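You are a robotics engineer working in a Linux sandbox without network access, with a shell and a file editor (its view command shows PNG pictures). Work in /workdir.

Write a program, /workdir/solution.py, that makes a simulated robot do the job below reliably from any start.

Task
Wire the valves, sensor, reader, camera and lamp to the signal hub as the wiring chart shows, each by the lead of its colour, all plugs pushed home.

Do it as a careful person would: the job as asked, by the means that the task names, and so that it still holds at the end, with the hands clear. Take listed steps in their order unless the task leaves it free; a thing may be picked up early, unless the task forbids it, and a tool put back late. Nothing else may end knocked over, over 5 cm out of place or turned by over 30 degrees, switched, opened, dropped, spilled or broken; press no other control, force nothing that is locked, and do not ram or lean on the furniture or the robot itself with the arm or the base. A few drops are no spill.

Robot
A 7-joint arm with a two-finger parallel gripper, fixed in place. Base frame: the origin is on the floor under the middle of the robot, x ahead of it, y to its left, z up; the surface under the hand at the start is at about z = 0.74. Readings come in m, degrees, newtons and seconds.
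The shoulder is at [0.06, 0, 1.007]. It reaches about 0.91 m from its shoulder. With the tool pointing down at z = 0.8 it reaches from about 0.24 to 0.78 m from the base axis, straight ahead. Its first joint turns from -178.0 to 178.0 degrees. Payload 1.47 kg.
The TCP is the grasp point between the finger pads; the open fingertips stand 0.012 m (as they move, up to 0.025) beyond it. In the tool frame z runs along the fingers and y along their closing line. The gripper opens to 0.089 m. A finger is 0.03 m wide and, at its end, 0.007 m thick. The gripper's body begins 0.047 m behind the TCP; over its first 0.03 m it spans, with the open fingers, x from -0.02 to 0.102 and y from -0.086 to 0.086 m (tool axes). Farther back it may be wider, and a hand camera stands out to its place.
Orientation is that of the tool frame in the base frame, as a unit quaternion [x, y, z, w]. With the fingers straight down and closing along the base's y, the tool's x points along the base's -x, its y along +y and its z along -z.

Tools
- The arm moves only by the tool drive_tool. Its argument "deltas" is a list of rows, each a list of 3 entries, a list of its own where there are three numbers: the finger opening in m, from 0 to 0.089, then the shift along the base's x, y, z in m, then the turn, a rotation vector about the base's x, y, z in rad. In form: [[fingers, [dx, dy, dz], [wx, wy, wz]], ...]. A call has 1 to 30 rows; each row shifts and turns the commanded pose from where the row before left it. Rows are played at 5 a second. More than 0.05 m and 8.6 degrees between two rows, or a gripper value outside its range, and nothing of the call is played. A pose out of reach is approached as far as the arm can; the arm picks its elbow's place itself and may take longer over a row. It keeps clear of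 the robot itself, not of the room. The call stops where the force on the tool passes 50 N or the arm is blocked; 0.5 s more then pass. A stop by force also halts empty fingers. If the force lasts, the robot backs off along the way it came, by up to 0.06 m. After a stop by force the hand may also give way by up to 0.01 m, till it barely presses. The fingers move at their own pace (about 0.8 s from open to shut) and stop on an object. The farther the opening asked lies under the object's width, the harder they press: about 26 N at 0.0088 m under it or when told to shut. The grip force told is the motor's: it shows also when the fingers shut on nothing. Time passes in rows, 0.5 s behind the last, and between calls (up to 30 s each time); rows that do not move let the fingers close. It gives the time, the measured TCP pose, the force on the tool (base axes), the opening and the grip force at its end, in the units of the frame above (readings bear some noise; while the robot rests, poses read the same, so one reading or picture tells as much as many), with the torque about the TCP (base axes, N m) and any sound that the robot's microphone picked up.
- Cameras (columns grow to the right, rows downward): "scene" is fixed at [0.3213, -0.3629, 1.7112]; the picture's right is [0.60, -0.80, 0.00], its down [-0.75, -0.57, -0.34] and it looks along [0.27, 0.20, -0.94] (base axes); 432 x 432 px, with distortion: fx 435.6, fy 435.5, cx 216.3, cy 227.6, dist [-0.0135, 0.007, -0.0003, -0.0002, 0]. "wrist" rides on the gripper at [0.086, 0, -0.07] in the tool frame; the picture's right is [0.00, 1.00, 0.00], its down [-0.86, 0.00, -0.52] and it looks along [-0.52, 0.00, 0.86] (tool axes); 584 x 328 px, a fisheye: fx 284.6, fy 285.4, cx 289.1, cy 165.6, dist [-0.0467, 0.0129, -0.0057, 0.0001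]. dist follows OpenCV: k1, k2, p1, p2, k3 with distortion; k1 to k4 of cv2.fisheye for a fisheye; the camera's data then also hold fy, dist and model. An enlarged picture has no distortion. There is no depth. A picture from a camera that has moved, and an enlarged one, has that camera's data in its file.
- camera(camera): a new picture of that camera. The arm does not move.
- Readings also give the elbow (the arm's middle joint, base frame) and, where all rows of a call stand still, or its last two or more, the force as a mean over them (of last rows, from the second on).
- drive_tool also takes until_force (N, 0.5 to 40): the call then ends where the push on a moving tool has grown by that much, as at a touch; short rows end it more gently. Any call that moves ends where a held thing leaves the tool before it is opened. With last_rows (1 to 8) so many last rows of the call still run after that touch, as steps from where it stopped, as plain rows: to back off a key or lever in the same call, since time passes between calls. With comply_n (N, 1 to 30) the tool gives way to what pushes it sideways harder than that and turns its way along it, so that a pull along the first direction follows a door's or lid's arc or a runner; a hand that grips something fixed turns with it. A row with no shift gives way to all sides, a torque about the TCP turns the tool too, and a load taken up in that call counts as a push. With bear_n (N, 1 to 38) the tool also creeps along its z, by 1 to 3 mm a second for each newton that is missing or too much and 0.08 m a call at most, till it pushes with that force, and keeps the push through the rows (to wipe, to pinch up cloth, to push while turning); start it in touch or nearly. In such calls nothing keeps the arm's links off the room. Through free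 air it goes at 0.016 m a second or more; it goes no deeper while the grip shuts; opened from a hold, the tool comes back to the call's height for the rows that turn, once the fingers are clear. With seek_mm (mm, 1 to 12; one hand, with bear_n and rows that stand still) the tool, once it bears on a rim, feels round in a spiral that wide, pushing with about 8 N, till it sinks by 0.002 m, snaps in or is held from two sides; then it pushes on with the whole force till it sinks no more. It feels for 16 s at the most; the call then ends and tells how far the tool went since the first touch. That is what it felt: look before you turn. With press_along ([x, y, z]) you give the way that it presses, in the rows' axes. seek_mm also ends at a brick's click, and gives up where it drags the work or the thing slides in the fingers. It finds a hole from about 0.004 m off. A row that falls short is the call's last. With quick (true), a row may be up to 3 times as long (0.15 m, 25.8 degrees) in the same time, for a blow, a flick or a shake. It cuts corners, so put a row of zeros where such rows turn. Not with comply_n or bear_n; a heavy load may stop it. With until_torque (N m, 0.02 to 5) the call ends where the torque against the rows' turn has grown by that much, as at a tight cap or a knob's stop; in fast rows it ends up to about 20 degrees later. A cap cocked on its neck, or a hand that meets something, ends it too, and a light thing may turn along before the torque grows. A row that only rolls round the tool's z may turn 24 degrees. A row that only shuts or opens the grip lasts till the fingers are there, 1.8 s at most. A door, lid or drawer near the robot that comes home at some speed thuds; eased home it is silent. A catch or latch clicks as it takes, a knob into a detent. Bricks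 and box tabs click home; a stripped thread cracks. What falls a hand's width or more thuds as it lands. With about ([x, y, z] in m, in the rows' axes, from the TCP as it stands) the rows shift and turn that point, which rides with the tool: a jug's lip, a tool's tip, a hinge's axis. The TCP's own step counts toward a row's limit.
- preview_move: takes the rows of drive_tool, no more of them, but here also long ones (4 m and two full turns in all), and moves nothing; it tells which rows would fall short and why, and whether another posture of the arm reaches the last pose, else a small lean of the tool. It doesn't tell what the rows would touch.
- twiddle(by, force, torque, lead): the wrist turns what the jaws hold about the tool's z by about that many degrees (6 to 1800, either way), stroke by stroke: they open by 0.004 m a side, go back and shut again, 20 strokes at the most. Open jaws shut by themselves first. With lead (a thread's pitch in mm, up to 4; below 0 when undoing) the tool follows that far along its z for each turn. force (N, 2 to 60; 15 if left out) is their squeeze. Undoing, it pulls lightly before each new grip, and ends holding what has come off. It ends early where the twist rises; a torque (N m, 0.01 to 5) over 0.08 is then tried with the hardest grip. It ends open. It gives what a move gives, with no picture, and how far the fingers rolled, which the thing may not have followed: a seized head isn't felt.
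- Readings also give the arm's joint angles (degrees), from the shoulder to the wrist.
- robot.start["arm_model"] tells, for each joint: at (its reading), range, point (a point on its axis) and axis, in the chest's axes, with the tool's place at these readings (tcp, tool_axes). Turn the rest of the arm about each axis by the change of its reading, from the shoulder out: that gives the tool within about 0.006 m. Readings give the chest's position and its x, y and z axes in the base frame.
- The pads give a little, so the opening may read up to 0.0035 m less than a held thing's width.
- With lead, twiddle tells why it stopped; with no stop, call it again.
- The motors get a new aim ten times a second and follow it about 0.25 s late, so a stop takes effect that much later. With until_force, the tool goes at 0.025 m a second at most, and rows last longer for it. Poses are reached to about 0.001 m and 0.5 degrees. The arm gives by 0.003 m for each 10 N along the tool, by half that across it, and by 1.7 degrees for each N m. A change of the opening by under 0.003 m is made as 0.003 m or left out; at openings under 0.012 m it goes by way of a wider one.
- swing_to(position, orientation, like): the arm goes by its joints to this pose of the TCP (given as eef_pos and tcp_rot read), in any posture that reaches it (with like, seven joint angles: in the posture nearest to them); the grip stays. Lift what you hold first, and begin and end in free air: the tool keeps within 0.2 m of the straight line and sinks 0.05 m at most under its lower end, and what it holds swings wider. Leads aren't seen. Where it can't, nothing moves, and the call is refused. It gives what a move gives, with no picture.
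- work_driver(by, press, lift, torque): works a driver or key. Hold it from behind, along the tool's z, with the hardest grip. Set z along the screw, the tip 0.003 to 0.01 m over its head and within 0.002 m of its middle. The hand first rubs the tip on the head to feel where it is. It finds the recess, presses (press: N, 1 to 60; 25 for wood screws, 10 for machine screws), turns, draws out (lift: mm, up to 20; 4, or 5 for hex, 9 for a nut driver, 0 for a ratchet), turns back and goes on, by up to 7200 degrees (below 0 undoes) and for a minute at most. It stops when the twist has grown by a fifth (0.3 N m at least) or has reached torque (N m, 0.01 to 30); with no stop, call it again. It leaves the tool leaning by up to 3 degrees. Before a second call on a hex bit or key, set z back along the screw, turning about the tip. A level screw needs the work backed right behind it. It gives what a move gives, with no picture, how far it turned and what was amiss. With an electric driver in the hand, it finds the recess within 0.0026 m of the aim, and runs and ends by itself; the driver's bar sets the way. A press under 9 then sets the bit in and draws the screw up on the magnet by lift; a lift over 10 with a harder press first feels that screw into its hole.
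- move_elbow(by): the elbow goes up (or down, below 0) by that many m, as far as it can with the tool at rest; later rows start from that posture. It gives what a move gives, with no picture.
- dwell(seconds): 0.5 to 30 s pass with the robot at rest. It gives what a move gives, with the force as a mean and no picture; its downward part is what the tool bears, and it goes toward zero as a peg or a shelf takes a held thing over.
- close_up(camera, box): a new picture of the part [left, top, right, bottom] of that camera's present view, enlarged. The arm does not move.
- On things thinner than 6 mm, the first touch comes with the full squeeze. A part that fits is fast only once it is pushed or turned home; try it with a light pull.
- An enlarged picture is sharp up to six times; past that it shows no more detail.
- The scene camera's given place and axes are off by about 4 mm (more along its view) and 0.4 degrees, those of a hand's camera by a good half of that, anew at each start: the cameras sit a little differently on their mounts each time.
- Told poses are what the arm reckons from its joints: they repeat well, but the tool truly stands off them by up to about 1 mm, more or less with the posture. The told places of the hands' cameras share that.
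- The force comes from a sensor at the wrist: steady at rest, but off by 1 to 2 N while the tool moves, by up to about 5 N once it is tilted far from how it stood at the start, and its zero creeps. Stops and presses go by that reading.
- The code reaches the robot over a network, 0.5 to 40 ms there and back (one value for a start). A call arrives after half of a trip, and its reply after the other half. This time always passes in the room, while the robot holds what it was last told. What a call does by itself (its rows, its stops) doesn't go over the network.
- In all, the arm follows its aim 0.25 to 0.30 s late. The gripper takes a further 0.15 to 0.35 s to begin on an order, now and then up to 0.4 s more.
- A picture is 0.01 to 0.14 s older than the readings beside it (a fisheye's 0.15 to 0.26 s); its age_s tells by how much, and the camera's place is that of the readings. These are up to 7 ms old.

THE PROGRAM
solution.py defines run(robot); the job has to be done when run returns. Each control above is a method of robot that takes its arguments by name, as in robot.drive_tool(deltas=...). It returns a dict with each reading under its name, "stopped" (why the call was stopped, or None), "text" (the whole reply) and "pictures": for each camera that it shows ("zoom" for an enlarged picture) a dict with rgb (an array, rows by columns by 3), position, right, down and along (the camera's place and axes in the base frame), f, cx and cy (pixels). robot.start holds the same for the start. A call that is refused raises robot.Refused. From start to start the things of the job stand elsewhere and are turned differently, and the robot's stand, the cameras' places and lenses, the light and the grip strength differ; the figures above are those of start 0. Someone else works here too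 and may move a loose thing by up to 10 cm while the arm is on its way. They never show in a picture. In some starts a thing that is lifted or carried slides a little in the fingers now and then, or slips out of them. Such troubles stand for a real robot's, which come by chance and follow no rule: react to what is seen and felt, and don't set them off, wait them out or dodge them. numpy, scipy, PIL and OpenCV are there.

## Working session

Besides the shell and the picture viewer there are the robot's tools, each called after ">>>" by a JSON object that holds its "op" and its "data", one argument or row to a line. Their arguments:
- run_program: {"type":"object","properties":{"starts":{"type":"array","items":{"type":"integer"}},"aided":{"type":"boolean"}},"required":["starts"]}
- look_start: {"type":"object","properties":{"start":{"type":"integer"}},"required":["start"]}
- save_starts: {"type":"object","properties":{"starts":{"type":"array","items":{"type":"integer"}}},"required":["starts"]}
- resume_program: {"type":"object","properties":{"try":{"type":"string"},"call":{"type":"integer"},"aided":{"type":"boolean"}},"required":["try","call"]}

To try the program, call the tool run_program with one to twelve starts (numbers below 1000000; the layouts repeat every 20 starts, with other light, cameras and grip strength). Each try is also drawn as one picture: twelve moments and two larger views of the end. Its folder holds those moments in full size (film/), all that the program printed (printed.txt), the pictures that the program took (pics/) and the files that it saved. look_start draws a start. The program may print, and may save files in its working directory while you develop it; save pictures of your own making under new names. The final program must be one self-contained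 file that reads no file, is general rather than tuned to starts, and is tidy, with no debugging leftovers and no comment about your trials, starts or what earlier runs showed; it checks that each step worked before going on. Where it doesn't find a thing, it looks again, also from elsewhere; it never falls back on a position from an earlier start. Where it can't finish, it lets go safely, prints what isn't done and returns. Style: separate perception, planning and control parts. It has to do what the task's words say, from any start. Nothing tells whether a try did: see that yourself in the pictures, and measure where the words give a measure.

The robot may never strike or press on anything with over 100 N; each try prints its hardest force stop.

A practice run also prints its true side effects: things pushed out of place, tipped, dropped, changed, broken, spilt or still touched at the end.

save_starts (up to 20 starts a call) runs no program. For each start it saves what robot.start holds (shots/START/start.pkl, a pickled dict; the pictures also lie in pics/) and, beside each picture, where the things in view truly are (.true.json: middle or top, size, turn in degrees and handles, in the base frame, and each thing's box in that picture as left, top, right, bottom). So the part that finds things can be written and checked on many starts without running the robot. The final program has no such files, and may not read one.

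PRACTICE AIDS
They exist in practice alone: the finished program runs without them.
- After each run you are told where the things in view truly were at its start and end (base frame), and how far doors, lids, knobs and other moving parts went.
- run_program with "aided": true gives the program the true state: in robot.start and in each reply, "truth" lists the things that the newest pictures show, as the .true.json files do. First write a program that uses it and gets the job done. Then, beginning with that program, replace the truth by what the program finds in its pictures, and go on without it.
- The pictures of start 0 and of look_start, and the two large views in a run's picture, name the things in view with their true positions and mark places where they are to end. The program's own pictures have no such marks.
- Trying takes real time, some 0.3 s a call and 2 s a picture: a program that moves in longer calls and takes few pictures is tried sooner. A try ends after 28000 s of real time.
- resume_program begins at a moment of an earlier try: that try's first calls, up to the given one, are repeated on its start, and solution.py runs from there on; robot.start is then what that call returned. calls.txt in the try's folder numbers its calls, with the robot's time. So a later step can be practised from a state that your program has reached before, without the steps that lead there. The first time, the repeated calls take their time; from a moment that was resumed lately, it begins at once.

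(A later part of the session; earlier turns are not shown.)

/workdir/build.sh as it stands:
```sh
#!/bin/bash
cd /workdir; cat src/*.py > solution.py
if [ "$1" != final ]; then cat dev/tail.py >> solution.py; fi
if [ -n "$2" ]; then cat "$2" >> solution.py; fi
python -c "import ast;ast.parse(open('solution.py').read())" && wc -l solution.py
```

>>> {"op": "run_program", "data": {
  "starts": [222,224,237,228,235,231],
  "aided": true
}}

```text
start 222: the program ran to its end; ended at 1338 s after 745 calls; force stops 0; side effects: none; picture: runs/032_start222/film.png
truly, at the start (base frame, m): red lead middle [0.446, 0.216, 0.743]; red plug middle [0.564, 0.225, 0.747], turned -99.0 degrees; red plug middle [0.556, 0.173, 0.747], turned -99.0 degrees; blue lead middle [0.547, 0.266, 0.743]; blue plug middle [0.644, 0.311, 0.747], turned -61.0 degrees; blue plug middle [0.67, 0.266, 0.747], turned -61.0 degrees; yellow lead middle [0.537, 0.123, 0.743]; yellow plug middle [0.652, 0.161, 0.747], turned -84.0 degrees; yellow plug middle [0.657, 0.109, 0.747], turned -84.0 degrees; black lead middle [0.482, 0.027, 0.743]; black plug middle [0.6, 0.043, 0.747], turned -95.0 degrees; black plug middle [0.595, -0.009, 0.747], turned -95.0 degrees; green lead middle [0.532, -0.226, 0.743]; green plug middle [0.647, -0.197, 0.747], turned -88.0 degrees; green plug middle [0.649, -0.249, 0.747], turned -88.0 degrees; purple lead middle [0.495, -0.099, 0.743]
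truly, at the end (base frame, m): red lead middle [0.597, 0.233, 0.762]; red plug middle [0.693, 0.352, 0.78], turned -90.0 degrees; red plug middle [0.693, 0.115, 0.78], turned -90.0 degrees; blue lead middle [0.587, 0.247, 0.761]; blue plug middle [0.693, 0.308, 0.78], turned -90.0 degrees; blue plug middle [0.693, 0.155, 0.78], turned -90.0 degrees; yellow lead middle [0.585, 0.157, 0.76]; yellow plug middle [0.695, 0.233, 0.78], turned -90.0 degrees; yellow plug middle [0.695, 0.075, 0.78], turned -90.0 degrees; black lead middle [0.584, -0.036, 0.761]; black plug middle [0.693, 0.035, 0.78], turned -89.0 degrees; black plug middle [0.693, -0.114, 0.78], turned -90.0 degrees; green lead middle [0.598, -0.125, 0.763]; green plug middle [0.693, -0.005, 0.78], turned -89.0 degrees; green plug middle [0.693, -0.251, 0.78], turned -90.0 degrees; purple lead middle [0.584, -0.123, 0.76]
1  23  48  99 -19  66  33] 
    #741 drive_tool 24 {} 6.1s t=1330.1 (610.5,1.5,940.0 y-0.0 p-0.2 r0.2) F[ 1.  -0.2 -0.8] o22.8 j[ 18  18 -21 100   7  63 175] 
    #742 move_elbow 0 {'by': -0.16199999999999992} 2.7s t=1332.2 (610.9,1.2,940.7 y0.2 p-0.3 r0.1) F[ 0.7 -0.3  0. ] o22.8 j[  58   72 -102   95   72   99  140] 
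    #743 drive_tool 9 {} 2.7s t=1334.5 (698.7,-252.5,921.0 y-0.2 p-4.1 r0.1) F[ 1.53 -0.6  -0.31] o22.8 j[ 10  73 -89  56  78  96 134] 
    #744 close_up 0 {'box': [235, 45, 339, 149]} 2.0s TRUE (693,-5,780 y1 t89) (693,-251,780 y0 t90)
  fit_seated_plug[pic744, (708.5,-250.9,782.8 y-0.1 p0.0 r0.0), green] = [(709.3,-250.3,782.4 y-0.4 p-1.9 r0.2), 0.9621] cpu0.3
  plug_at = (709.3,-250.3,779.8 y-0.4 p-1.9 r0.2) cpu0.4
  examine = (709.3,-250.3,779.8 y-0.4 p-1.9 r0.2) cpu0.4
RESEATED green D True
All plugs are home.
    #745 drive_tool 11 {} 3.8s t=1337.8 (441.5,-0.2,1030.8 y-0.1 p-20.0 r0.0) F[ 1.2 -0.3 -0.3] o22.8 j[  89   83 -132  137   69  100  127] 
                                                                                                                                                                                                                                                                                                                                                                                                                                                                                                                                                                                                                                                                                                                                                                                                                                                                                                                                                                                                                                                                                                                                                                                                                                                                                                                                                                                                                                                                                                                                                            
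END 2568 s real

start 224: the program ran to its end; ended at 1281 s after 766 calls; force stops 0; side effects: none; picture: runs/032_start224/film.png
truly, at the start (base frame, m): red lead middle [0.527, -0.026, 0.744]; red plug middle [0.634, 0.025, 0.747], turned -74.0 degrees; red plug middle [0.643, -0.019, 0.747], turned -76.0 degrees; blue lead middle [0.475, 0.088, 0.743]; blue plug middle [0.584, 0.136, 0.747], turned -79.0 degrees; blue plug middle [0.594, 0.085, 0.747], turned -79.0 degrees; yellow lead middle [0.521, -0.088, 0.744]; yellow plug middle [0.637, -0.07, 0.747], turned -93.0 degrees; yellow plug middle [0.64, -0.117, 0.747], turned -92.0 degrees; black lead middle [0.513, -0.22, 0.743]; black plug middle [0.615, -0.159, 0.747], turned -72.0 degrees; black plug middle [0.631, -0.209, 0.747], turned -72.0 degrees; green lead middle [0.512, -0.414, 0.743]; green plug middle [0.624, -0.372, 0.747], turned -82.0 degrees; green plug middle [0.631, -0.424, 0.747], turned -82.0 degrees; purple lead middle [0.505, -0.322, 0.743]
truly, at the end (base frame, m): red lead middle [0.597, 0.033, 0.761]; red plug middle [0.693, 0.152, 0.78], turned -90.0 degrees; red plug middle [0.693, -0.085, 0.78], turned -90.0 degrees; blue lead middle [0.584, 0.031, 0.761]; blue plug middle [0.693, 0.108, 0.78], turned -90.0 degrees; blue plug middle [0.693, -0.045, 0.78], turned -90.0 degrees; yellow lead middle [0.585, -0.045, 0.76]; yellow plug middle [0.695, 0.033, 0.78], turned -90.0 degrees; yellow plug middle [0.695, -0.125, 0.78], turned -90.0 degrees; black lead middle [0.583, -0.241, 0.761]; black plug middle [0.693, -0.165, 0.78], turned -89.0 degrees; black plug middle [0.693, -0.315, 0.78], turned -91.0 degrees; green lead middle [0.597, -0.327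, 0.766]; green plug middle [0.693, -0.205, 0.78], turned -89.0 degrees; green plug middle [0.693, -0.451, 0.78], turned -91.0 degrees; purple lead middle [0.583, -0.311, 0.76]
.7,-447.5,805.0 y0.2 p-18.1 r0.1) F[-1.35 -0.95 -1.67] o22.8 j[-22  73 -47  44  62  66 122] 
    #763 drive_tool 5 {} 2.1s t=1275.1 (664.9,-447.3,866.8 y0.2 p-18.1 r-0.0) F[-0.5 -0.4 -1.3] o22.8 j[-19  64 -48  52  59  69 120] 
> confirm [green, D] [2568s]
> examine [green, D] [2568s]
> plug_at [green, D] [2568s]
    #764 drive_tool 4 {} 1.8s t=1276.5 (656.1,-450.5,918.0 y-0.2 p-21.9 r-0.1) F[-0.64 -0.56 -1.29] o22.8 j[-18  58 -49  57  60  69 118] 
    #765 close_up 0 {'box': [240, 46, 342, 148]} 2.0s TRUE (693,-205,780 y1 t90) (693,-451,780 y-1 t90)
  fit_seated_plug[pic765, (707.7,-451.1,779.3 y-0.0 p0.0 r0.0), green] = [(708.1,-450.8,779.2 y-0.6 p-0.2 r-0.7), 0.9718] cpu0.2
  plug_at = (708.1,-450.8,779.1 y-0.6 p-0.2 r-0.7) cpu0.3
  examine = (708.1,-450.8,779.1 y-0.6 p-0.2 r-0.7) cpu0.3
RESEATED green D True
All plugs are home.
    #766 drive_tool 15 {} 4.9s t=1280.6 (440.7,-0.1,1030.1 y0.2 p-20.5 r0.1) F[-0.6 -0.6 -1.4] o22.8 j[ 109   63 -132  140   56   77  136] 
                                                                                                                                                                                                                                                                                                                                                                                                                                                                                                                                                                                                                                                                                                                                                                                                                                                                                                                                                                                                                                                                                                                                                                                                                                                                                        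                                                                                                                                                                                                                                                                    
END 2577 s real

start 237: the program ran to its end; ended at 1288 s after 742 calls; force stops 0; side effects: none; picture: runs/032_start237/film.png
truly, at the start (base frame, m): red lead middle [0.519, 0.089, 0.743]; red plug middle [0.635, 0.113, 0.747], turned -91.0 degrees; red plug middle [0.634, 0.061, 0.747], turned -91.0 degrees; blue lead middle [0.535, 0.18, 0.743]; blue plug middle [0.639, 0.235, 0.747], turned -75.0 degrees; blue plug middle [0.653, 0.185, 0.747], turned -75.0 degrees; yellow lead middle [0.507, 0.002, 0.743]; yellow plug middle [0.627, 0.012, 0.747], turned -98.0 degrees; yellow plug middle [0.62, -0.04, 0.747], turned -98.0 degrees; black lead middle [0.513, -0.11, 0.743]; black plug middle [0.632, -0.103, 0.747], turned -100.0 degrees; black plug middle [0.623, -0.154, 0.747], turned -100.0 degrees; green lead middle [0.536, -0.379, 0.743]; green plug middle [0.653, -0.357, 0.747], turned -92.0 degrees; green plug middle [0.651, -0.409, 0.747], turned -92.0 degrees; purple lead middle [0.527, -0.201, 0.743]
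truly, at the end (base frame, m): red lead middle [0.596, 0.083, 0.762]; red plug middle [0.693, 0.202, 0.78], turned -90.0 degrees; red plug middle [0.693, -0.035, 0.78], turned -90.0 degrees; blue lead middle [0.584, 0.081, 0.761]; blue plug middle [0.693, 0.158, 0.78], turned -89.0 degrees; blue plug middle [0.693, 0.005, 0.78], turned -90.0 degrees; yellow lead middle [0.585, 0.007, 0.76]; yellow plug middle [0.695, 0.083, 0.78], turned -90.0 degrees; yellow plug middle [0.695, -0.075, 0.78], turned -90.0 degrees; black lead middle [0.584, -0.189, 0.761]; black plug middle [0.693, -0.115, 0.78], turned -90.0 degrees; black plug middle [0.693, -0.265, 0.78], turned -91.0 degrees; green lead middle [0.597, -0.277, 0.765]; green plug middle [0.693, -0.155, 0.78], turned -90.0 degrees; green plug middle [0.693, -0.401, 0.78], turned -90.0 degrees; purple lead middle [0.586, -0.261, 0.756]
680.5,-400.8,801.8 y-0.2 p-20.3 r-0.2) F[-0.68 -0.75 -0.07] o22.8 j[ -1  78 -75  65  92  73 113] 
    #739 drive_tool 5 {} 2.4s t=1281.6 (661.5,-397.8,864.3 y0.4 p-20.9 r-0.4) F[-0.2 -0.7  0. ] o22.8 j[  2  71 -77  71  87  76 110] 
> confirm [green, D] [2374s]
> examine [green, D] [2374s]
> plug_at [green, D] [2374s]
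    #740 drive_tool 4 {} 1.9s t=1283.0 (670.7,-399.9,920.1 y-0.3 p-15.8 r0.2) F[-0.2  -0.45  0.3 ] o22.8 j[ -6  70 -80  55  82  86 120] 
    #741 close_up 0 {'box': [235, 41, 341, 147]} 2.5s TRUE (693,-155,780 y0 t90) (693,-401,780 y0 t90)
  fit_seated_plug[pic741, (710.0,-401.4,781.6 y0.0 p0.0 r0.0), green] = [(710.7,-401.0,781.3 y-0.0 p-0.7 r0.1), 0.9721] cpu0.3
  plug_at = (710.7,-401.0,780.0 y-0.0 p-0.7 r0.1) cpu0.4
  examine = (710.7,-401.0,780.0 y-0.0 p-0.7 r0.1) cpu0.4
RESEATED green D True
All plugs are home.
    #742 drive_tool 14 {} 5.0s t=1287.5 (440.0,-0.8,1029.2 y0.2 p-20.3 r-0.0) F[-0.5 -1.   0.1] o22.8 j[  92   80 -132  138   67   96  127] 
                                                                                                                                                                                                                                                                                                                                                                                                                                                                                                                                                                                                                                                                                                                                                                                                                                                                                                                                                                                                                                                                                                                                                                                                                                                                                                                                                                                                                                                                                                                                                            
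END 2383 s real

start 228: the program ran to its end; ended at 1421 s after 800 calls; force stops 0; side effects: none; picture: runs/032_start228/film.png
truly, at the start (base frame, m): red lead middle [0.48, 0.129, 0.744]; red plug middle [0.595, 0.102, 0.748], turned -114.0 degrees; red plug middle [0.583, 0.083, 0.747], turned -101.0 degrees; blue lead middle [0.502, 0.167, 0.744]; blue plug middle [0.599, 0.234, 0.747], turned -72.0 degrees; blue plug middle [0.62, 0.186, 0.747], turned -69.0 degrees; yellow lead middle [0.493, -0.015, 0.743]; yellow plug middle [0.601, 0.039, 0.747], turned -76.0 degrees; yellow plug middle [0.613, -0.011, 0.747], turned -76.0 degrees; black lead middle [0.52, -0.102, 0.743]; black plug middle [0.635, -0.073, 0.747], turned -89.0 degrees; black plug middle [0.636, -0.125, 0.747], turned -89.0 degrees; green lead middle [0.53, -0.298, 0.743]; green plug middle [0.645, -0.277, 0.747], turned -88.0 degrees; green plug middle [0.646, -0.328, 0.747], turned -94.0 degrees; purple lead middle [0.536, -0.201, 0.743]
truly, at the end (base frame, m): red lead middle [0.615, 0.115, 0.764]; red plug middle [0.693, 0.252, 0.78], turned -89.0 degrees; red plug middle [0.693, 0.015, 0.78], turned -90.0 degrees; blue lead middle [0.598, 0.132, 0.767]; blue plug middle [0.693, 0.208, 0.78], turned -90.0 degrees; blue plug middle [0.693, 0.055, 0.78], turned -90.0 degrees; yellow lead middle [0.585, 0.056, 0.758]; yellow plug middle [0.695, 0.133, 0.78], turned -90.0 degrees; yellow plug middle [0.695, -0.025, 0.78], turned -90.0 degrees; black lead middle [0.584, -0.137, 0.761]; black plug middle [0.693, -0.065, 0.78], turned -89.0 degrees; black plug middle [0.693, -0.215, 0.78], turned -90.0 degrees; green lead middle [0.598, -0.224,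 0.763]; green plug middle [0.693, -0.105, 0.78], turned -89.0 degrees; green plug middle [0.693, -0.351, 0.78], turned -91.0 degrees; purple lead middle [0.584, -0.223, 0.76]
681.8,-348.5,802.6 y-0.5 p-19.9 r0.2) F[-1.76  1.1  -0.07] o22.9 j[  9  76 -75  76  91  71 112] 
    #797 drive_tool 5 {} 1.2s t=1415.9 (659.6,-348.7,864.3 y-0.5 p-19.9 r0.2) F[-0.8  1.7  0.2] o22.9 j[ 12  70 -79  80  87  76 111] 
> confirm [green, D] [2708s]
> examine [green, D] [2708s]
> plug_at [green, D] [2708s]
    #798 drive_tool 4 {} 0.9s t=1417.2 (680.4,-351.5,920.1 y0.1 p-12.0 r-0.0) F[-0.86  1.92  0.64] o22.9 j[  1  69 -80  58  77  87 124] 
    #799 close_up 0 {'box': [237, 46, 341, 150]} 1.6s TRUE (693,-105,780 y1 t90) (693,-351,780 y-1 t90)
  fit_seated_plug[pic799, (710.1,-351.5,781.7 y-0.1 p0.0 r0.0), green] = [(710.6,-351.0,781.3 y-0.7 p0.3 r-0.0), 0.9213] cpu0.3
  plug_at = (710.6,-351.0,778.9 y-0.7 p0.3 r-0.0) cpu0.3
  examine = (710.6,-351.0,778.9 y-0.7 p0.3 r-0.0) cpu0.3
RESEATED green D True
All plugs are home.
    #800 drive_tool 13 {} 2.0s t=1420.7 (438.8,0.6,1029.2 y0.1 p-20.1 r-0.1) F[-1.2  1.7  0.5] o22.9 j[  93   79 -132  138   67   95  128] 
                                                                                                                                                                                                                                                                                                                                                                                                                                                                                                                                                                                                                                                                                                                                                                                                                                                                                                                                                                                                                                                                                                                                                                                                                                                                                         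                                                                                                                                                                                                                                                                   
END 2712 s real

start 235: the program ran to its end; ended at 1238 s after 747 calls; force stops 0; side effects: none; picture: runs/032_start235/film.png
truly, at the start (base frame, m): red lead middle [0.549, -0.045, 0.744]; red plug middle [0.636, 0.038, 0.747], turned -61.0 degrees; red plug middle [0.66, -0.009, 0.747], turned -57.0 degrees; blue lead middle [0.484, 0.141, 0.743]; blue plug middle [0.598, 0.174, 0.747], turned -87.0 degrees; blue plug middle [0.601, 0.122, 0.747], turned -87.0 degrees; yellow lead middle [0.529, -0.072, 0.745]; yellow plug middle [0.653, -0.058, 0.748], turned -93.0 degrees; yellow plug middle [0.639, -0.113, 0.747], turned -93.0 degrees; black lead middle [0.502, -0.142, 0.743]; black plug middle [0.619, -0.157, 0.747], turned -110.0 degrees; black plug middle [0.602, -0.205, 0.747], turned -110.0 degrees; green lead middle [0.479, -0.387, 0.743]; green plug middle [0.598, -0.384, 0.747], turned -101.0 degrees; green plug middle [0.588, -0.435, 0.747], turned -101.0 degrees; purple lead middle [0.477, -0.303, 0.743]
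truly, at the end (base frame, m): red lead middle [0.598, 0.03, 0.761]; red plug middle [0.693, 0.152, 0.78], turned -89.0 degrees; red plug middle [0.693, -0.085, 0.78], turned -90.0 degrees; blue lead middle [0.584, 0.031, 0.761]; blue plug middle [0.693, 0.108, 0.78], turned -90.0 degrees; blue plug middle [0.693, -0.045, 0.78], turned -90.0 degrees; yellow lead middle [0.605, -0.049, 0.761]; yellow plug middle [0.695, 0.033, 0.78], turned -90.0 degrees; yellow plug middle [0.695, -0.125, 0.78], turned -90.0 degrees; black lead middle [0.583, -0.241, 0.761]; black plug middle [0.693, -0.165, 0.78], turned -89.0 degrees; black plug middle [0.693, -0.315, 0.78], turned -90.0 degrees; green lead middle [0.597, -0.326, 0.766]; green plug middle [0.693, -0.205, 0.78], turned -90.0 degrees; green plug middle [0.693, -0.451, 0.78], turned -90.0 degrees; purple lead middle [0.583, -0.311, 0.76]
1230.0 (679.7,-450.4,800.4 y-0.5 p-19.9 r-0.0) F[-0.85 -0.12  0.07] o22.8 j[-20  72 -47  50  65  63 118] 
    #744 drive_tool 5 {} 2.4s t=1231.6 (661.2,-446.2,863.9 y0.0 p-20.4 r0.0) F[-0.6 -0.1  0. ] o22.8 j[-16  62 -49  58  62  66 116] 
> confirm [green, D] [2405s]
> examine [green, D] [2405s]
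> plug_at [green, D] [2405s]
    #745 drive_tool 4 {} 1.5s t=1232.9 (655.3,-451.1,915.8 y-0.1 p-21.9 r0.1) F[-0.74 -0.3   0.39] o22.8 j[-17  58 -49  57  60  69 117] 
    #746 close_up 0 {'box': [237, 44, 341, 148]} 2.6s TRUE (693,-205,780 y0 t90) (693,-451,780 y0 t90)
  fit_seated_plug[pic746, (708.6,-452.1,781.4 y-0.1 p0.0 r0.0), green] = [(709.1,-451.8,781.1 y-0.4 p0.3 r-0.5), 0.9859] cpu0.2
  plug_at = (709.1,-451.8,779.7 y-0.4 p0.3 r-0.5) cpu0.3
  examine = (709.1,-451.8,779.7 y-0.4 p0.3 r-0.5) cpu0.3
RESEATED green D True
All plugs are home.
    #747 drive_tool 15 {} 7.2s t=1238.2 (440.6,2.1,1029.5 y-0.0 p-20.3 r0.1) F[-1.   0.3  0. ] o22.8 j[-48 -46  38 142  37  60 151] 
                                                                                                                                                                                                                                                                                                                                                                                                                                                                                                                                                                                                                                                                                                                                                                                                                                                                                                                                                                                                                                                                                                                                                                                                                                                                                                                                                                                                                                                                                                                                                            
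END 2417 s real

start 231: the program ran to its end; ended at 1445 s after 820 calls; force stops 0; side effects: none; picture: runs/032_start231/film.png
truly, at the start (base frame, m): red lead middle [0.544, 0.142, 0.745]; red plug middle [0.656, 0.174, 0.747], turned -85.0 degrees; red plug middle [0.661, 0.123, 0.747], turned -86.0 degrees; blue lead middle [0.493, 0.208, 0.744]; blue plug middle [0.575, 0.298, 0.747], turned -54.0 degrees; blue plug middle [0.596, 0.257, 0.747], turned -52.0 degrees; yellow lead middle [0.5, 0.052, 0.743]; yellow plug middle [0.616, 0.085, 0.747], turned -87.0 degrees; yellow plug middle [0.619, 0.033, 0.747], turned -87.0 degrees; black lead middle [0.485, -0.047, 0.743]; black plug middle [0.598, -0.011, 0.747], turned -85.0 degrees; black plug middle [0.602, -0.063, 0.747], turned -85.0 degrees; green lead middle [0.498, -0.264, 0.743]; green plug middle [0.613, -0.235, 0.747], turned -89.0 degrees; green plug middle [0.614, -0.287, 0.747], turned -89.0 degrees; purple lead middle [0.538, -0.177, 0.743]
truly, at the end (base frame, m): red lead middle [0.596, 0.184, 0.762]; red plug middle [0.693, 0.302, 0.78], turned -89.0 degrees; red plug middle [0.693, 0.065, 0.78], turned -90.0 degrees; blue lead middle [0.603, 0.177, 0.768]; blue plug middle [0.693, 0.105, 0.78], turned -90.0 degrees; blue plug middle [0.693, 0.258, 0.78], turned -90.0 degrees; yellow lead middle [0.585, 0.107, 0.76]; yellow plug middle [0.695, 0.183, 0.78], turned -90.0 degrees; yellow plug middle [0.695, 0.025, 0.78], turned -90.0 degrees; black lead middle [0.584, -0.087, 0.761]; black plug middle [0.693, -0.015, 0.78], turned -89.0 degrees; black plug middle [0.693, -0.165, 0.78], turned -90.0 degrees; green lead middle [0.598, -0.174, 0.763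]; green plug middle [0.693, -0.055, 0.78], turned -89.0 degrees; green plug middle [0.693, -0.3, 0.78], turned -91.0 degrees; purple lead middle [0.584, -0.173, 0.76]
5 (679.9,-299.7,801.7 y-0.6 p-20.2 r0.3) F[-0.73  0.02 -0.13] o22.9 j[ 18  76 -78  85  94  71 112] 
    #817 drive_tool 5 {} 1.7s t=1440.0 (658.9,-297.9,863.0 y-0.1 p-20.4 r0.1) F[-0.3  0.3 -0.4] o22.9 j[ 22  70 -83  89  89  76 111] 
> confirm [green, D] [2749s]
> examine [green, D] [2749s]
> plug_at [green, D] [2749s]
    #818 drive_tool 4 {} 1.4s t=1441.4 (691.1,-299.9,921.9 y-0.2 p-8.1 r0.1) F[-0.39  0.45  0.5 ] o22.9 j[  6  70 -83  58  76  90 129] 
    #819 close_up 0 {'box': [242, 44, 344, 146]} 1.9s TRUE (693,-55,780 y1 t90) (693,-300,780 y-1 t90)
  fit_seated_plug[pic819, (710.1,-299.2,782.3 y0.1 p0.0 r0.0), green] = [(710.7,-298.8,781.9 y-0.4 p-0.7 r0.1), 0.9406] cpu0.2
  plug_at = (710.7,-298.8,779.7 y-0.4 p-0.7 r0.1) cpu0.3
  examine = (710.7,-298.8,779.7 y-0.4 p-0.7 r0.1) cpu0.3
RESEATED green D True
All plugs are home.
    #820 drive_tool 12 {} 3.2s t=1444.6 (438.7,0.3,1030.1 y-0.0 p-19.9 r0.2) F[-0.6  0.2  0.2] o22.9 j[  92   80 -132  138   67   97  127] 
                                                                                                                                                                                                                                                                                                                                                                                                                                                                                                                                                                                                                                                                                                                                                                                                                                                                                                                                                                                                                                                                                                                                                                                                                                                                                                 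                                                                                                                                                                                                                                                           
END 2755 s real
```

```bash
cd /workdir && ./build.sh final && grep -hE "^FIRST|^RESEATED" runs/032_*/printed.txt | awk '{print $1,$NF}' | sort | uniq -c; grep -H Setback runs/032_*/printed.txt; grep -h ROOM runs/032_*/printed.txt | awk '{print $2}' | sort -n | head -8 | xargs; grep -ciE "thud|crack" runs/032_*/printed.txt; cd dev; python over.py 032 | grep -E "=====|!|seek|touch|STOP|UNPLUG" | cut -c1-200 | head -40; cd ..; awk 'length>120' solution.py | wc -l; diff final_v9.py solution.py | wc -l
```

```text
2108 solution.py
      6 FIRST True
     72 RESEATED True
0.3 0.7 1.0 2.1 2.6 3.5 4.1 4.1
runs/032_start222/printed.txt:0
runs/032_start224/printed.txt:0
runs/032_start228/printed.txt:0
runs/032_start231/printed.txt:0
runs/032_start235/printed.txt:0
runs/032_start237/printed.txt:0
===== 032_start222
===== 032_start224
#262 938s greD [602,-441,749 y-47] g0.13 t0.10 IN seek <snap> 1.0/10
===== 032_start228
===== 032_start231
===== 032_start235
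#350 1231s redH2 [652,81,748 y42] g0.14 t0.10 IN seek <snap> 0.1/9
===== 032_start237
#238 780s greD [658,-407,751 y-51] g0.13 t0.10 IN seek touch <snap> -0.6/10
0
14
```

>>> {"op": "run_program", "data": {
  "starts": [240,241,242,243,244,245,246,247,248,249,250,251]
}}

```text
start 240: the program ran to its end; ended at 842 s after 450 calls; force stops 0; side effects: none; picture: runs/033_start240/film.png
truly, at the start (base frame, m): red lead middle [0.487, 0.058, 0.743]; red plug middle [0.596, 0.047, 0.747], turned -107.0 degrees; red plug middle [0.602, 0.024, 0.747], turned -101.0 degrees; blue lead middle [0.543, 0.125, 0.743]; blue plug middle [0.653, 0.168, 0.747], turned -82.0 degrees; blue plug middle [0.66, 0.116, 0.747], turned -82.0 degrees; yellow lead middle [0.527, -0.035, 0.743]; yellow plug middle [0.646, -0.015, 0.747], turned -93.0 degrees; yellow plug middle [0.643, -0.067, 0.747], turned -93.0 degrees; black lead middle [0.498, -0.149, 0.743]; black plug middle [0.61, -0.108, 0.747], turned -82.0 degrees; black plug middle [0.616, -0.159, 0.747], turned -82.0 degrees; green lead middle [0.54, -0.42, 0.743]; green plug middle [0.645, -0.365, 0.747], turned -75.0 degrees; green plug middle [0.658, -0.415, 0.747], turned -75.0 degrees; purple lead middle [0.472, -0.25, 0.743]
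truly, at the end (base frame, m): red lead middle [0.596, 0.083, 0.763]; red plug middle [0.693, 0.202, 0.78], turned -90.0 degrees; red plug middle [0.693, -0.035, 0.78], turned -90.0 degrees; blue lead middle [0.584, 0.08, 0.762]; blue plug middle [0.693, 0.158, 0.78], turned -90.0 degrees; blue plug middle [0.693, 0.005, 0.78], turned -90.0 degrees; yellow lead middle [0.585, 0.005, 0.76]; yellow plug middle [0.695, 0.083, 0.78], turned -90.0 degrees; yellow plug middle [0.695, -0.075, 0.78], turned -90.0 degrees; black lead middle [0.584, -0.19, 0.76]; black plug middle [0.693, -0.115, 0.779], turned -90.0 degrees; black plug middle [0.693, -0.265, 0.78], turned -91.0 degrees; green lead middle [0.597, -0.273, 0.764]; green plug middle [0.693, -0.156, 0.78], turned -89.0 degrees; green plug middle [0.693, -0.401, 0.78], turned -91.0 degrees; purple lead middle [0.584, -0.275, 0.761]
All plugs are home.

start 241: the program ran to its end; ended at 941 s after 505 calls; force stops 0; side effects: none; picture: runs/033_start241/film.png
truly, at the start (base frame, m): red lead middle [0.475, 0.049, 0.743]; red plug middle [0.583, 0.097, 0.747], turned -79.0 degrees; red plug middle [0.593, 0.046, 0.747], turned -79.0 degrees; blue lead middle [0.543, 0.14, 0.743]; blue plug middle [0.646, 0.198, 0.747], turned -74.0 degrees; blue plug middle [0.661, 0.148, 0.747], turned -74.0 degrees; yellow lead middle [0.535, -0.016, 0.743]; yellow plug middle [0.655, 0.002, 0.747], turned -94.0 degrees; yellow plug middle [0.651, -0.049, 0.747], turned -94.0 degrees; black lead middle [0.522, -0.128, 0.743]; black plug middle [0.64, -0.12, 0.747], turned -99.0 degrees; black plug middle [0.632, -0.171, 0.747], turned -99.0 degrees; green lead middle [0.465, -0.379, 0.743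]; green plug middle [0.569, -0.321, 0.747], turned -73.0 degrees; green plug middle [0.583, -0.371, 0.747], turned -73.0 degrees; purple lead middle [0.534, -0.224, 0.743]
truly, at the end (base frame, m): red lead middle [0.596, 0.083, 0.763]; red plug middle [0.693, 0.202, 0.78], turned -90.0 degrees; red plug middle [0.693, -0.034, 0.78], turned -91.0 degrees; blue lead middle [0.584, 0.081, 0.762]; blue plug middle [0.693, 0.158, 0.78], turned -90.0 degrees; blue plug middle [0.693, 0.005, 0.78], turned -90.0 degrees; yellow lead middle [0.585, 0.005, 0.76]; yellow plug middle [0.695, 0.083, 0.78], turned -90.0 degrees; yellow plug middle [0.695, -0.075, 0.78], turned -90.0 degrees; black lead middle [0.583, -0.189, 0.761]; black plug middle [0.693, -0.115, 0.781], turned -90.0 degrees; black plug middle [0.693, -0.265, 0.78], turned -91.0 degrees; green lead middle [0.597, -0.276, 0.766]; green plug middle [0.693, -0.155, 0.78], turned -90.0 degrees; green plug middle [0.693, -0.401, 0.78], turned -90.0 degrees; purple lead middle [0.583, -0.262, 0.759]
All plugs are home.

start 242: the program ran to its end; ended at 1071 s after 543 calls; force stops 0; side effects: none; picture: runs/033_start242/film.png
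truly, at the start (base frame, m): red lead middle [0.446, 0.216, 0.743]; red plug middle [0.564, 0.225, 0.747], turned -99.0 degrees; red plug middle [0.556, 0.173, 0.747], turned -99.0 degrees; blue lead middle [0.547, 0.266, 0.743]; blue plug middle [0.644, 0.311, 0.747], turned -61.0 degrees; blue plug middle [0.67, 0.266, 0.747], turned -61.0 degrees; yellow lead middle [0.537, 0.123, 0.743]; yellow plug middle [0.652, 0.161, 0.747], turned -84.0 degrees; yellow plug middle [0.657, 0.109, 0.747], turned -84.0 degrees; black lead middle [0.482, 0.027, 0.743]; black plug middle [0.6, 0.043, 0.747], turned -95.0 degrees; black plug middle [0.595, -0.009, 0.747], turned -95.0 degrees; green lead middle [0.532, -0.226, 0.743]; green plug middle [0.647, -0.197, 0.747], turned -88.0 degrees; green plug middle [0.649, -0.249, 0.747], turned -88.0 degrees; purple lead middle [0.495, -0.099, 0.743]
truly, at the end (base frame, m): red lead middle [0.596, 0.233, 0.762]; red plug middle [0.693, 0.351, 0.78], turned -87.0 degrees; red plug middle [0.693, 0.116, 0.78], turned -91.0 degrees; blue lead middle [0.586, 0.246, 0.761]; blue plug middle [0.693, 0.308, 0.78], turned -90.0 degrees; blue plug middle [0.693, 0.155, 0.78], turned -90.0 degrees; yellow lead middle [0.585, 0.155, 0.76]; yellow plug middle [0.695, 0.233, 0.78], turned -90.0 degrees; yellow plug middle [0.695, 0.075, 0.78], turned -90.0 degrees; black lead middle [0.583, -0.043, 0.761]; black plug middle [0.693, 0.035, 0.78], turned -89.0 degrees; black plug middle [0.693, -0.114, 0.78], turned -90.0 degrees; green lead middle [0.598, -0.122, 0.764]; green plug middle [0.693, -0.005, 0.78], turned -89.0 degrees; green plug middle [0.693, -0.25, 0.78], turned -91.0 degrees; purple lead middle [0.584, -0.124,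 0.762]
All plugs are home.

start 243: the program ran to its end; ended at 1006 s after 506 calls; force stops 0; side effects: none; picture: runs/033_start243/film.png
truly, at the start (base frame, m): red lead middle [0.444, 0.106, 0.743]; red plug middle [0.562, 0.119, 0.747], turned -97.0 degrees; red plug middle [0.556, 0.067, 0.747], turned -97.0 degrees; blue lead middle [0.542, 0.192, 0.743]; blue plug middle [0.656, 0.225, 0.747], turned -87.0 degrees; blue plug middle [0.659, 0.173, 0.747], turned -87.0 degrees; yellow lead middle [0.541, -0.007, 0.743]; yellow plug middle [0.652, 0.042, 0.747], turned -78.0 degrees; yellow plug middle [0.662, -0.009, 0.747], turned -78.0 degrees; black lead middle [0.517, -0.137, 0.744]; black plug middle [0.604, -0.053, 0.747], turned -59.0 degrees; black plug middle [0.631, -0.107, 0.748], turned -60.0 degrees; green lead middle [0.531, -0.297, 0.743]; green plug middle [0.649, -0.308, 0.747], turned -108.0 degrees; green plug middle [0.633, -0.357, 0.747], turned -108.0 degrees; purple lead middle [0.535, -0.149, 0.745]
truly, at the end (base frame, m): red lead middle [0.596, 0.133, 0.763]; red plug middle [0.693, 0.252, 0.78], turned -89.0 degrees; red plug middle [0.693, 0.015, 0.78], turned -91.0 degrees; blue lead middle [0.584, 0.131, 0.762]; blue plug middle [0.693, 0.208, 0.781], turned -90.0 degrees; blue plug middle [0.693, 0.055, 0.78], turned -90.0 degrees; yellow lead middle [0.585, 0.055, 0.76]; yellow plug middle [0.695, 0.133, 0.78], turned -90.0 degrees; yellow plug middle [0.695, -0.025, 0.78], turned -90.0 degrees; black lead middle [0.587, -0.157, 0.761]; black plug middle [0.693, -0.065, 0.781], turned -90.0 degrees; black plug middle [0.693, -0.215, 0.78], turned -90.0 degrees; green lead middle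 [0.597, -0.227, 0.767]; green plug middle [0.693, -0.105, 0.78], turned -90.0 degrees; green plug middle [0.693, -0.351, 0.78], turned -90.0 degrees; purple lead middle [0.587, -0.191, 0.762]
All plugs are home.

start 244: the program ran to its end; ended at 878 s after 469 calls; force stops 0; side effects: none; picture: runs/033_start244/film.png
truly, at the start (base frame, m): red lead middle [0.527, -0.026, 0.744]; red plug middle [0.634, 0.025, 0.747], turned -74.0 degrees; red plug middle [0.643, -0.019, 0.747], turned -76.0 degrees; blue lead middle [0.475, 0.088, 0.743]; blue plug middle [0.584, 0.136, 0.747], turned -79.0 degrees; blue plug middle [0.594, 0.085, 0.747], turned -79.0 degrees; yellow lead middle [0.521, -0.088, 0.744]; yellow plug middle [0.637, -0.07, 0.747], turned -93.0 degrees; yellow plug middle [0.64, -0.117, 0.747], turned -92.0 degrees; black lead middle [0.513, -0.22, 0.743]; black plug middle [0.615, -0.159, 0.747], turned -72.0 degrees; black plug middle [0.631, -0.209, 0.747], turned -72.0 degrees; green lead middle [0.512, -0.414, 0.743]; green plug middle [0.624, -0.372, 0.747], turned -82.0 degrees; green plug middle [0.631, -0.424, 0.747], turned -82.0 degrees; purple lead middle [0.505, -0.322, 0.743]
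truly, at the end (base frame, m): red lead middle [0.597, 0.034, 0.761]; red plug middle [0.693, 0.152, 0.78], turned -90.0 degrees; red plug middle [0.693, -0.085, 0.78], turned -91.0 degrees; blue lead middle [0.584, 0.03, 0.761]; blue plug middle [0.693, 0.108, 0.78], turned -90.0 degrees; blue plug middle [0.693, -0.045, 0.78], turned -90.0 degrees; yellow lead middle [0.584, -0.045, 0.76]; yellow plug middle [0.695, 0.033, 0.78], turned -90.0 degrees; yellow plug middle [0.695, -0.125, 0.78], turned -90.0 degrees; black lead middle [0.583, -0.24, 0.761]; black plug middle [0.693, -0.165, 0.78], turned -90.0 degrees; black plug middle [0.693, -0.315, 0.78], turned -91.0 degrees; green lead middle [0.597, -0.326, 0.767]; green plug middle [0.693, -0.205, 0.78], turned -90.0 degrees; green plug middle [0.693, -0.451, 0.78], turned -90.0 degrees; purple lead middle [0.583, -0.312, 0.76]
All plugs are home.

start 245: the program ran to its end; ended at 1091 s after 558 calls; force stops 0; side effects: none; picture: runs/033_start245/film.png
truly, at the start (base frame, m): red lead middle [0.518, 0.137, 0.743]; red plug middle [0.636, 0.124, 0.747], turned -109.0 degrees; red plug middle [0.619, 0.075, 0.747], turned -109.0 degrees; blue lead middle [0.543, 0.222, 0.743]; blue plug middle [0.654, 0.264, 0.747], turned -82.0 degrees; blue plug middle [0.661, 0.213, 0.747], turned -82.0 degrees; yellow lead middle [0.533, 0.012, 0.743]; yellow plug middle [0.653, 0.029, 0.747], turned -94.0 degrees; yellow plug middle [0.649, -0.023, 0.747], turned -94.0 degrees; black lead middle [0.54, -0.111, 0.743]; black plug middle [0.648, -0.076, 0.747], turned -77.0 degrees; black plug middle [0.66, -0.127, 0.747], turned -77.0 degrees; green lead middle [0.479, -0.359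, 0.743]; green plug middle [0.58, -0.296, 0.747], turned -71.0 degrees; green plug middle [0.597, -0.346, 0.747], turned -71.0 degrees; purple lead middle [0.461, -0.168, 0.743]
truly, at the end (base frame, m): red lead middle [0.596, 0.134, 0.763]; red plug middle [0.693, 0.252, 0.78], turned -90.0 degrees; red plug middle [0.693, 0.015, 0.78], turned -90.0 degrees; blue lead middle [0.584, 0.131, 0.762]; blue plug middle [0.693, 0.208, 0.78], turned -90.0 degrees; blue plug middle [0.693, 0.055, 0.78], turned -90.0 degrees; yellow lead middle [0.585, 0.054, 0.76]; yellow plug middle [0.695, 0.133, 0.78], turned -90.0 degrees; yellow plug middle [0.695, -0.025, 0.78], turned -90.0 degrees; black lead middle [0.584, -0.131, 0.762]; black plug middle [0.693, -0.065, 0.78], turned -90.0 degrees; black plug middle [0.693, -0.215, 0.78], turned -91.0 degrees; green lead middle [0.597, -0.226, 0.766]; green plug middle [0.693, -0.105, 0.78], turned -90.0 degrees; green plug middle [0.693, -0.351, 0.78], turned -90.0 degrees; purple lead middle [0.583, -0.212, 0.76]
All plugs are home.

start 246: the program ran to its end; ended at 1019 s after 515 calls; force stops 0; side effects: none; picture: runs/033_start246/film.png
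truly, at the start (base frame, m): red lead middle [0.495, 0.143, 0.743]; red plug middle [0.607, 0.128, 0.747], turned -119.0 degrees; red plug middle [0.595, 0.07, 0.747], turned -112.0 degrees; blue lead middle [0.463, 0.205, 0.744]; blue plug middle [0.574, 0.242, 0.747], turned -89.0 degrees; blue plug middle [0.584, 0.181, 0.748], turned -86.0 degrees; yellow lead middle [0.5, -0.004, 0.743]; yellow plug middle [0.615, 0.032, 0.747], turned -85.0 degrees; yellow plug middle [0.619, -0.02, 0.747], turned -85.0 degrees; black lead middle [0.534, -0.12, 0.743]; black plug middle [0.647, -0.085, 0.747], turned -86.0 degrees; black plug middle [0.651, -0.137, 0.747], turned -86.0 degrees; green lead middle [0.516, -0.349, 0.743]; green plug middle [0.629, -0.313, 0.747], turned -85.0 degrees; green plug middle [0.633, -0.364, 0.747], turned -85.0 degrees; purple lead middle [0.533, -0.218, 0.743]
truly, at the end (base frame, m): red lead middle [0.596, 0.134, 0.763]; red plug middle [0.693, 0.252, 0.78], turned -90.0 degrees; red plug middle [0.693, 0.015, 0.78], turned -90.0 degrees; blue lead middle [0.584, 0.13, 0.762]; blue plug middle [0.693, 0.208, 0.781], turned -90.0 degrees; blue plug middle [0.693, 0.055, 0.78], turned -90.0 degrees; yellow lead middle [0.585, 0.055, 0.76]; yellow plug middle [0.695, 0.133, 0.78], turned -90.0 degrees; yellow plug middle [0.695, -0.025, 0.78], turned -90.0 degrees; black lead middle [0.584, -0.142, 0.761]; black plug middle [0.693, -0.065, 0.78], turned -90.0 degrees; black plug middle [0.693, -0.215, 0.78], turned -90.0 degrees; green lead middle [0.598, -0.222, 0.764]; green plug middle [0.693, -0.105, 0.78], turned -90.0 degrees; green plug middle [0.693, -0.351, 0.78], turned -90.0 degrees; purple lead middle [0.584, -0.225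, 0.762]
All plugs are home.

start 247: the program ran to its end; ended at 1085 s after 559 calls; force stops 0; side effects: none; picture: runs/033_start247/film.png
truly, at the start (base frame, m): red lead middle [0.48, 0.033, 0.744]; red plug middle [0.598, 0.018, 0.747], turned -107.0 degrees; red plug middle [0.579, -0.029, 0.747], turned -110.0 degrees; blue lead middle [0.5, 0.084, 0.744]; blue plug middle [0.596, 0.14, 0.747], turned -77.0 degrees; blue plug middle [0.626, 0.093, 0.747], turned -78.0 degrees; yellow lead middle [0.543, -0.129, 0.743]; yellow plug middle [0.656, -0.087, 0.747], turned -82.0 degrees; yellow plug middle [0.664, -0.139, 0.747], turned -82.0 degrees; black lead middle [0.525, -0.208, 0.743]; black plug middle [0.639, -0.177, 0.747], turned -87.0 degrees; black plug middle [0.641, -0.229, 0.747], turned -87.0 degrees; green lead middle [0.543, -0.367, 0.744]; green plug middle [0.657, -0.394, 0.747], turned -112.0 degrees; green plug middle [0.638, -0.44, 0.747], turned -117.0 degrees; purple lead middle [0.538, -0.305, 0.744]
truly, at the end (base frame, m): red lead middle [0.614, 0.016, 0.765]; red plug middle [0.693, 0.152, 0.78], turned -89.0 degrees; red plug middle [0.693, -0.085, 0.78], turned -90.0 degrees; blue lead middle [0.598, 0.035, 0.769]; blue plug middle [0.693, 0.108, 0.78], turned -90.0 degrees; blue plug middle [0.693, -0.044, 0.78], turned -91.0 degrees; yellow lead middle [0.585, -0.045, 0.758]; yellow plug middle [0.695, 0.033, 0.78], turned -90.0 degrees; yellow plug middle [0.696, -0.125, 0.78], turned -90.0 degrees; black lead middle [0.584, -0.24, 0.76]; black plug middle [0.693, -0.165, 0.78], turned -90.0 degrees; black plug middle [0.693, -0.315, 0.78], turned -91.0 degrees; green lead middle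 [0.598, -0.326, 0.764]; green plug middle [0.693, -0.205, 0.781], turned -90.0 degrees; green plug middle [0.693, -0.45, 0.78], turned -91.0 degrees; purple lead middle [0.583, -0.312, 0.76]
All plugs are home.

start 248: the program ran to its end; ended at 1117 s after 571 calls; force stops 0; side effects: none; picture: runs/033_start248/film.png
truly, at the start (base frame, m): red lead middle [0.48, 0.129, 0.744]; red plug middle [0.595, 0.102, 0.748], turned -114.0 degrees; red plug middle [0.583, 0.083, 0.747], turned -101.0 degrees; blue lead middle [0.502, 0.167, 0.744]; blue plug middle [0.599, 0.234, 0.747], turned -72.0 degrees; blue plug middle [0.62, 0.186, 0.747], turned -69.0 degrees; yellow lead middle [0.493, -0.015, 0.743]; yellow plug middle [0.601, 0.039, 0.747], turned -76.0 degrees; yellow plug middle [0.613, -0.011, 0.747], turned -76.0 degrees; black lead middle [0.52, -0.102, 0.743]; black plug middle [0.635, -0.073, 0.747], turned -89.0 degrees; black plug middle [0.636, -0.125, 0.747], turned -89.0 degrees; green lead middle [0.53, -0.298, 0.743]; green plug middle [0.645, -0.277, 0.747], turned -88.0 degrees; green plug middle [0.646, -0.328, 0.747], turned -94.0 degrees; purple lead middle [0.536, -0.201, 0.743]
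truly, at the end (base frame, m): red lead middle [0.614, 0.114, 0.764]; red plug middle [0.693, 0.252, 0.78], turned -89.0 degrees; red plug middle [0.693, 0.015, 0.78], turned -90.0 degrees; blue lead middle [0.598, 0.131, 0.768]; blue plug middle [0.693, 0.208, 0.781], turned -90.0 degrees; blue plug middle [0.693, 0.056, 0.78], turned -91.0 degrees; yellow lead middle [0.585, 0.055, 0.758]; yellow plug middle [0.695, 0.133, 0.78], turned -90.0 degrees; yellow plug middle [0.695, -0.025, 0.78], turned -90.0 degrees; black lead middle [0.583, -0.142, 0.761]; black plug middle [0.693, -0.065, 0.78], turned -89.0 degrees; black plug middle [0.693, -0.215, 0.78], turned -90.0 degrees; green lead middle [0.598, -0.223, 0.764]; green plug middle [0.693, -0.105, 0.78], turned -89.0 degrees; green plug middle [0.693, -0.351, 0.78], turned -90.0 degrees; purple lead middle [0.584, -0.225, 0.761]
All plugs are home.

start 249: the program ran to its end; ended at 973 s after 508 calls; force stops 0; side effects: none; picture: runs/033_start249/film.png
truly, at the start (base frame, m): red lead middle [0.481, 0.079, 0.744]; red plug middle [0.598, 0.053, 0.747], turned -111.0 degrees; red plug middle [0.58, 0.024, 0.747], turned -109.0 degrees; blue lead middle [0.484, 0.121, 0.744]; blue plug middle [0.578, 0.181, 0.747], turned -77.0 degrees; blue plug middle [0.609, 0.129, 0.747], turned -76.0 degrees; yellow lead middle [0.484, -0.035, 0.743]; yellow plug middle [0.605, -0.023, 0.747], turned -97.0 degrees; yellow plug middle [0.598, -0.075, 0.747], turned -97.0 degrees; black lead middle [0.509, -0.173, 0.743]; black plug middle [0.615, -0.12, 0.747], turned -75.0 degrees; black plug middle [0.628, -0.17, 0.747], turned -77.0 degrees; green lead middle [0.522, -0.428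, 0.743]; green plug middle [0.621, -0.363, 0.747], turned -69.0 degrees; green plug middle [0.639, -0.411, 0.747], turned -69.0 degrees; purple lead middle [0.485, -0.239, 0.744]
truly, at the end (base frame, m): red lead middle [0.614, 0.065, 0.765]; red plug middle [0.693, 0.202, 0.78], turned -89.0 degrees; red plug middle [0.693, -0.035, 0.78], turned -90.0 degrees; blue lead middle [0.599, 0.084, 0.769]; blue plug middle [0.693, 0.158, 0.78], turned -90.0 degrees; blue plug middle [0.693, 0.005, 0.78], turned -91.0 degrees; yellow lead middle [0.585, 0.004, 0.758]; yellow plug middle [0.695, 0.083, 0.78], turned -90.0 degrees; yellow plug middle [0.695, -0.075, 0.78], turned -90.0 degrees; black lead middle [0.583, -0.193, 0.762]; black plug middle [0.693, -0.115, 0.78], turned -90.0 degrees; black plug middle [0.693, -0.265, 0.78], turned -91.0 degrees; green lead middle [0.598, -0.272, 0.765]; green plug middle [0.693, -0.155, 0.78], turned -90.0 degrees; green plug middle [0.693, -0.401, 0.78], turned -91.0 degrees; purple lead middle [0.584, -0.275, 0.762]
All plugs are home.

start 250: the program ran to its end; ended at 1039 s after 538 calls; force stops 0; side effects: none; picture: runs/033_start250/film.png
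truly, at the start (base frame, m): red lead middle [0.52, 0.08, 0.743]; red plug middle [0.637, 0.095, 0.747], turned -95.0 degrees; red plug middle [0.632, 0.043, 0.747], turned -95.0 degrees; blue lead middle [0.497, 0.239, 0.743]; blue plug middle [0.614, 0.217, 0.747], turned -114.0 degrees; blue plug middle [0.593, 0.169, 0.747], turned -114.0 degrees; yellow lead middle [0.513, -0.027, 0.743]; yellow plug middle [0.631, 0.001, 0.747], turned -89.0 degrees; yellow plug middle [0.631, -0.051, 0.747], turned -89.0 degrees; black lead middle [0.485, -0.11, 0.743]; black plug middle [0.603, -0.103, 0.747], turned -100.0 degrees; black plug middle [0.595, -0.155, 0.747], turned -100.0 degrees; green lead middle [0.494, -0.347, 0.743]; green plug middle [0.613, -0.349, 0.747], turned -104.0 degrees; green plug middle [0.6, -0.4, 0.747], turned -104.0 degrees; purple lead middle [0.537, -0.212, 0.743]
truly, at the end (base frame, m): red lead middle [0.596, 0.084, 0.763]; red plug middle [0.693, 0.202, 0.78], turned -90.0 degrees; red plug middle [0.693, -0.035, 0.78], turned -90.0 degrees; blue lead middle [0.584, 0.081, 0.762]; blue plug middle [0.693, 0.158, 0.78], turned -90.0 degrees; blue plug middle [0.693, 0.005, 0.78], turned -90.0 degrees; yellow lead middle [0.585, 0.005, 0.76]; yellow plug middle [0.695, 0.083, 0.78], turned -90.0 degrees; yellow plug middle [0.695, -0.075, 0.78], turned -90.0 degrees; black lead middle [0.584, -0.19, 0.761]; black plug middle [0.693, -0.115, 0.78], turned -90.0 degrees; black plug middle [0.693, -0.265, 0.78], turned -91.0 degrees; green lead middle [0.597, -0.276, 0.767]; green plug middle [0.693, -0.155, 0.78], turned -90.0 degrees; green plug middle [0.693, -0.4, 0.78], turned -91.0 degrees; purple lead middle [0.583, -0.261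, 0.76]
Setback: the purple plug does not sit well in the fingers.
Setback: the black plug does not sit well in the fingers.
All plugs are home.

start 251: the program ran to its end; ended at 1161 s after 587 calls; force stops 0; side effects: none; picture: runs/033_start251/film.png
truly, at the start (base frame, m): red lead middle [0.544, 0.142, 0.745]; red plug middle [0.656, 0.174, 0.747], turned -85.0 degrees; red plug middle [0.661, 0.123, 0.747], turned -86.0 degrees; blue lead middle [0.493, 0.208, 0.744]; blue plug middle [0.575, 0.298, 0.747], turned -54.0 degrees; blue plug middle [0.596, 0.257, 0.747], turned -52.0 degrees; yellow lead middle [0.5, 0.052, 0.743]; yellow plug middle [0.616, 0.085, 0.747], turned -87.0 degrees; yellow plug middle [0.619, 0.033, 0.747], turned -87.0 degrees; black lead middle [0.485, -0.047, 0.743]; black plug middle [0.598, -0.011, 0.747], turned -85.0 degrees; black plug middle [0.602, -0.063, 0.747], turned -85.0 degrees; green lead middle [0.498, -0.264, 0.743]; green plug middle [0.613, -0.235, 0.747], turned -89.0 degrees; green plug middle [0.614, -0.287, 0.747], turned -89.0 degrees; purple lead middle [0.538, -0.177, 0.743]
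truly, at the end (base frame, m): red lead middle [0.596, 0.184, 0.762]; red plug middle [0.693, 0.302, 0.78], turned -89.0 degrees; red plug middle [0.693, 0.065, 0.78], turned -91.0 degrees; blue lead middle [0.603, 0.175, 0.769]; blue plug middle [0.693, 0.105, 0.781], turned -90.0 degrees; blue plug middle [0.693, 0.258, 0.781], turned -90.0 degrees; yellow lead middle [0.585, 0.102, 0.76]; yellow plug middle [0.695, 0.183, 0.78], turned -90.0 degrees; yellow plug middle [0.695, 0.025, 0.78], turned -90.0 degrees; black lead middle [0.583, -0.093, 0.761]; black plug middle [0.693, -0.015, 0.78], turned -89.0 degrees; black plug middle [0.693, -0.165, 0.78], turned -90.0 degrees; green lead middle [0.597, -0.172, 0.763]; green plug middle [0.693, -0.055, 0.78], turned -90.0 degrees; green plug middle [0.693, -0.3, 0.779], turned -91.0 degrees; purple lead middle [0.584, -0.175, 0.761]
All plugs are home.
```

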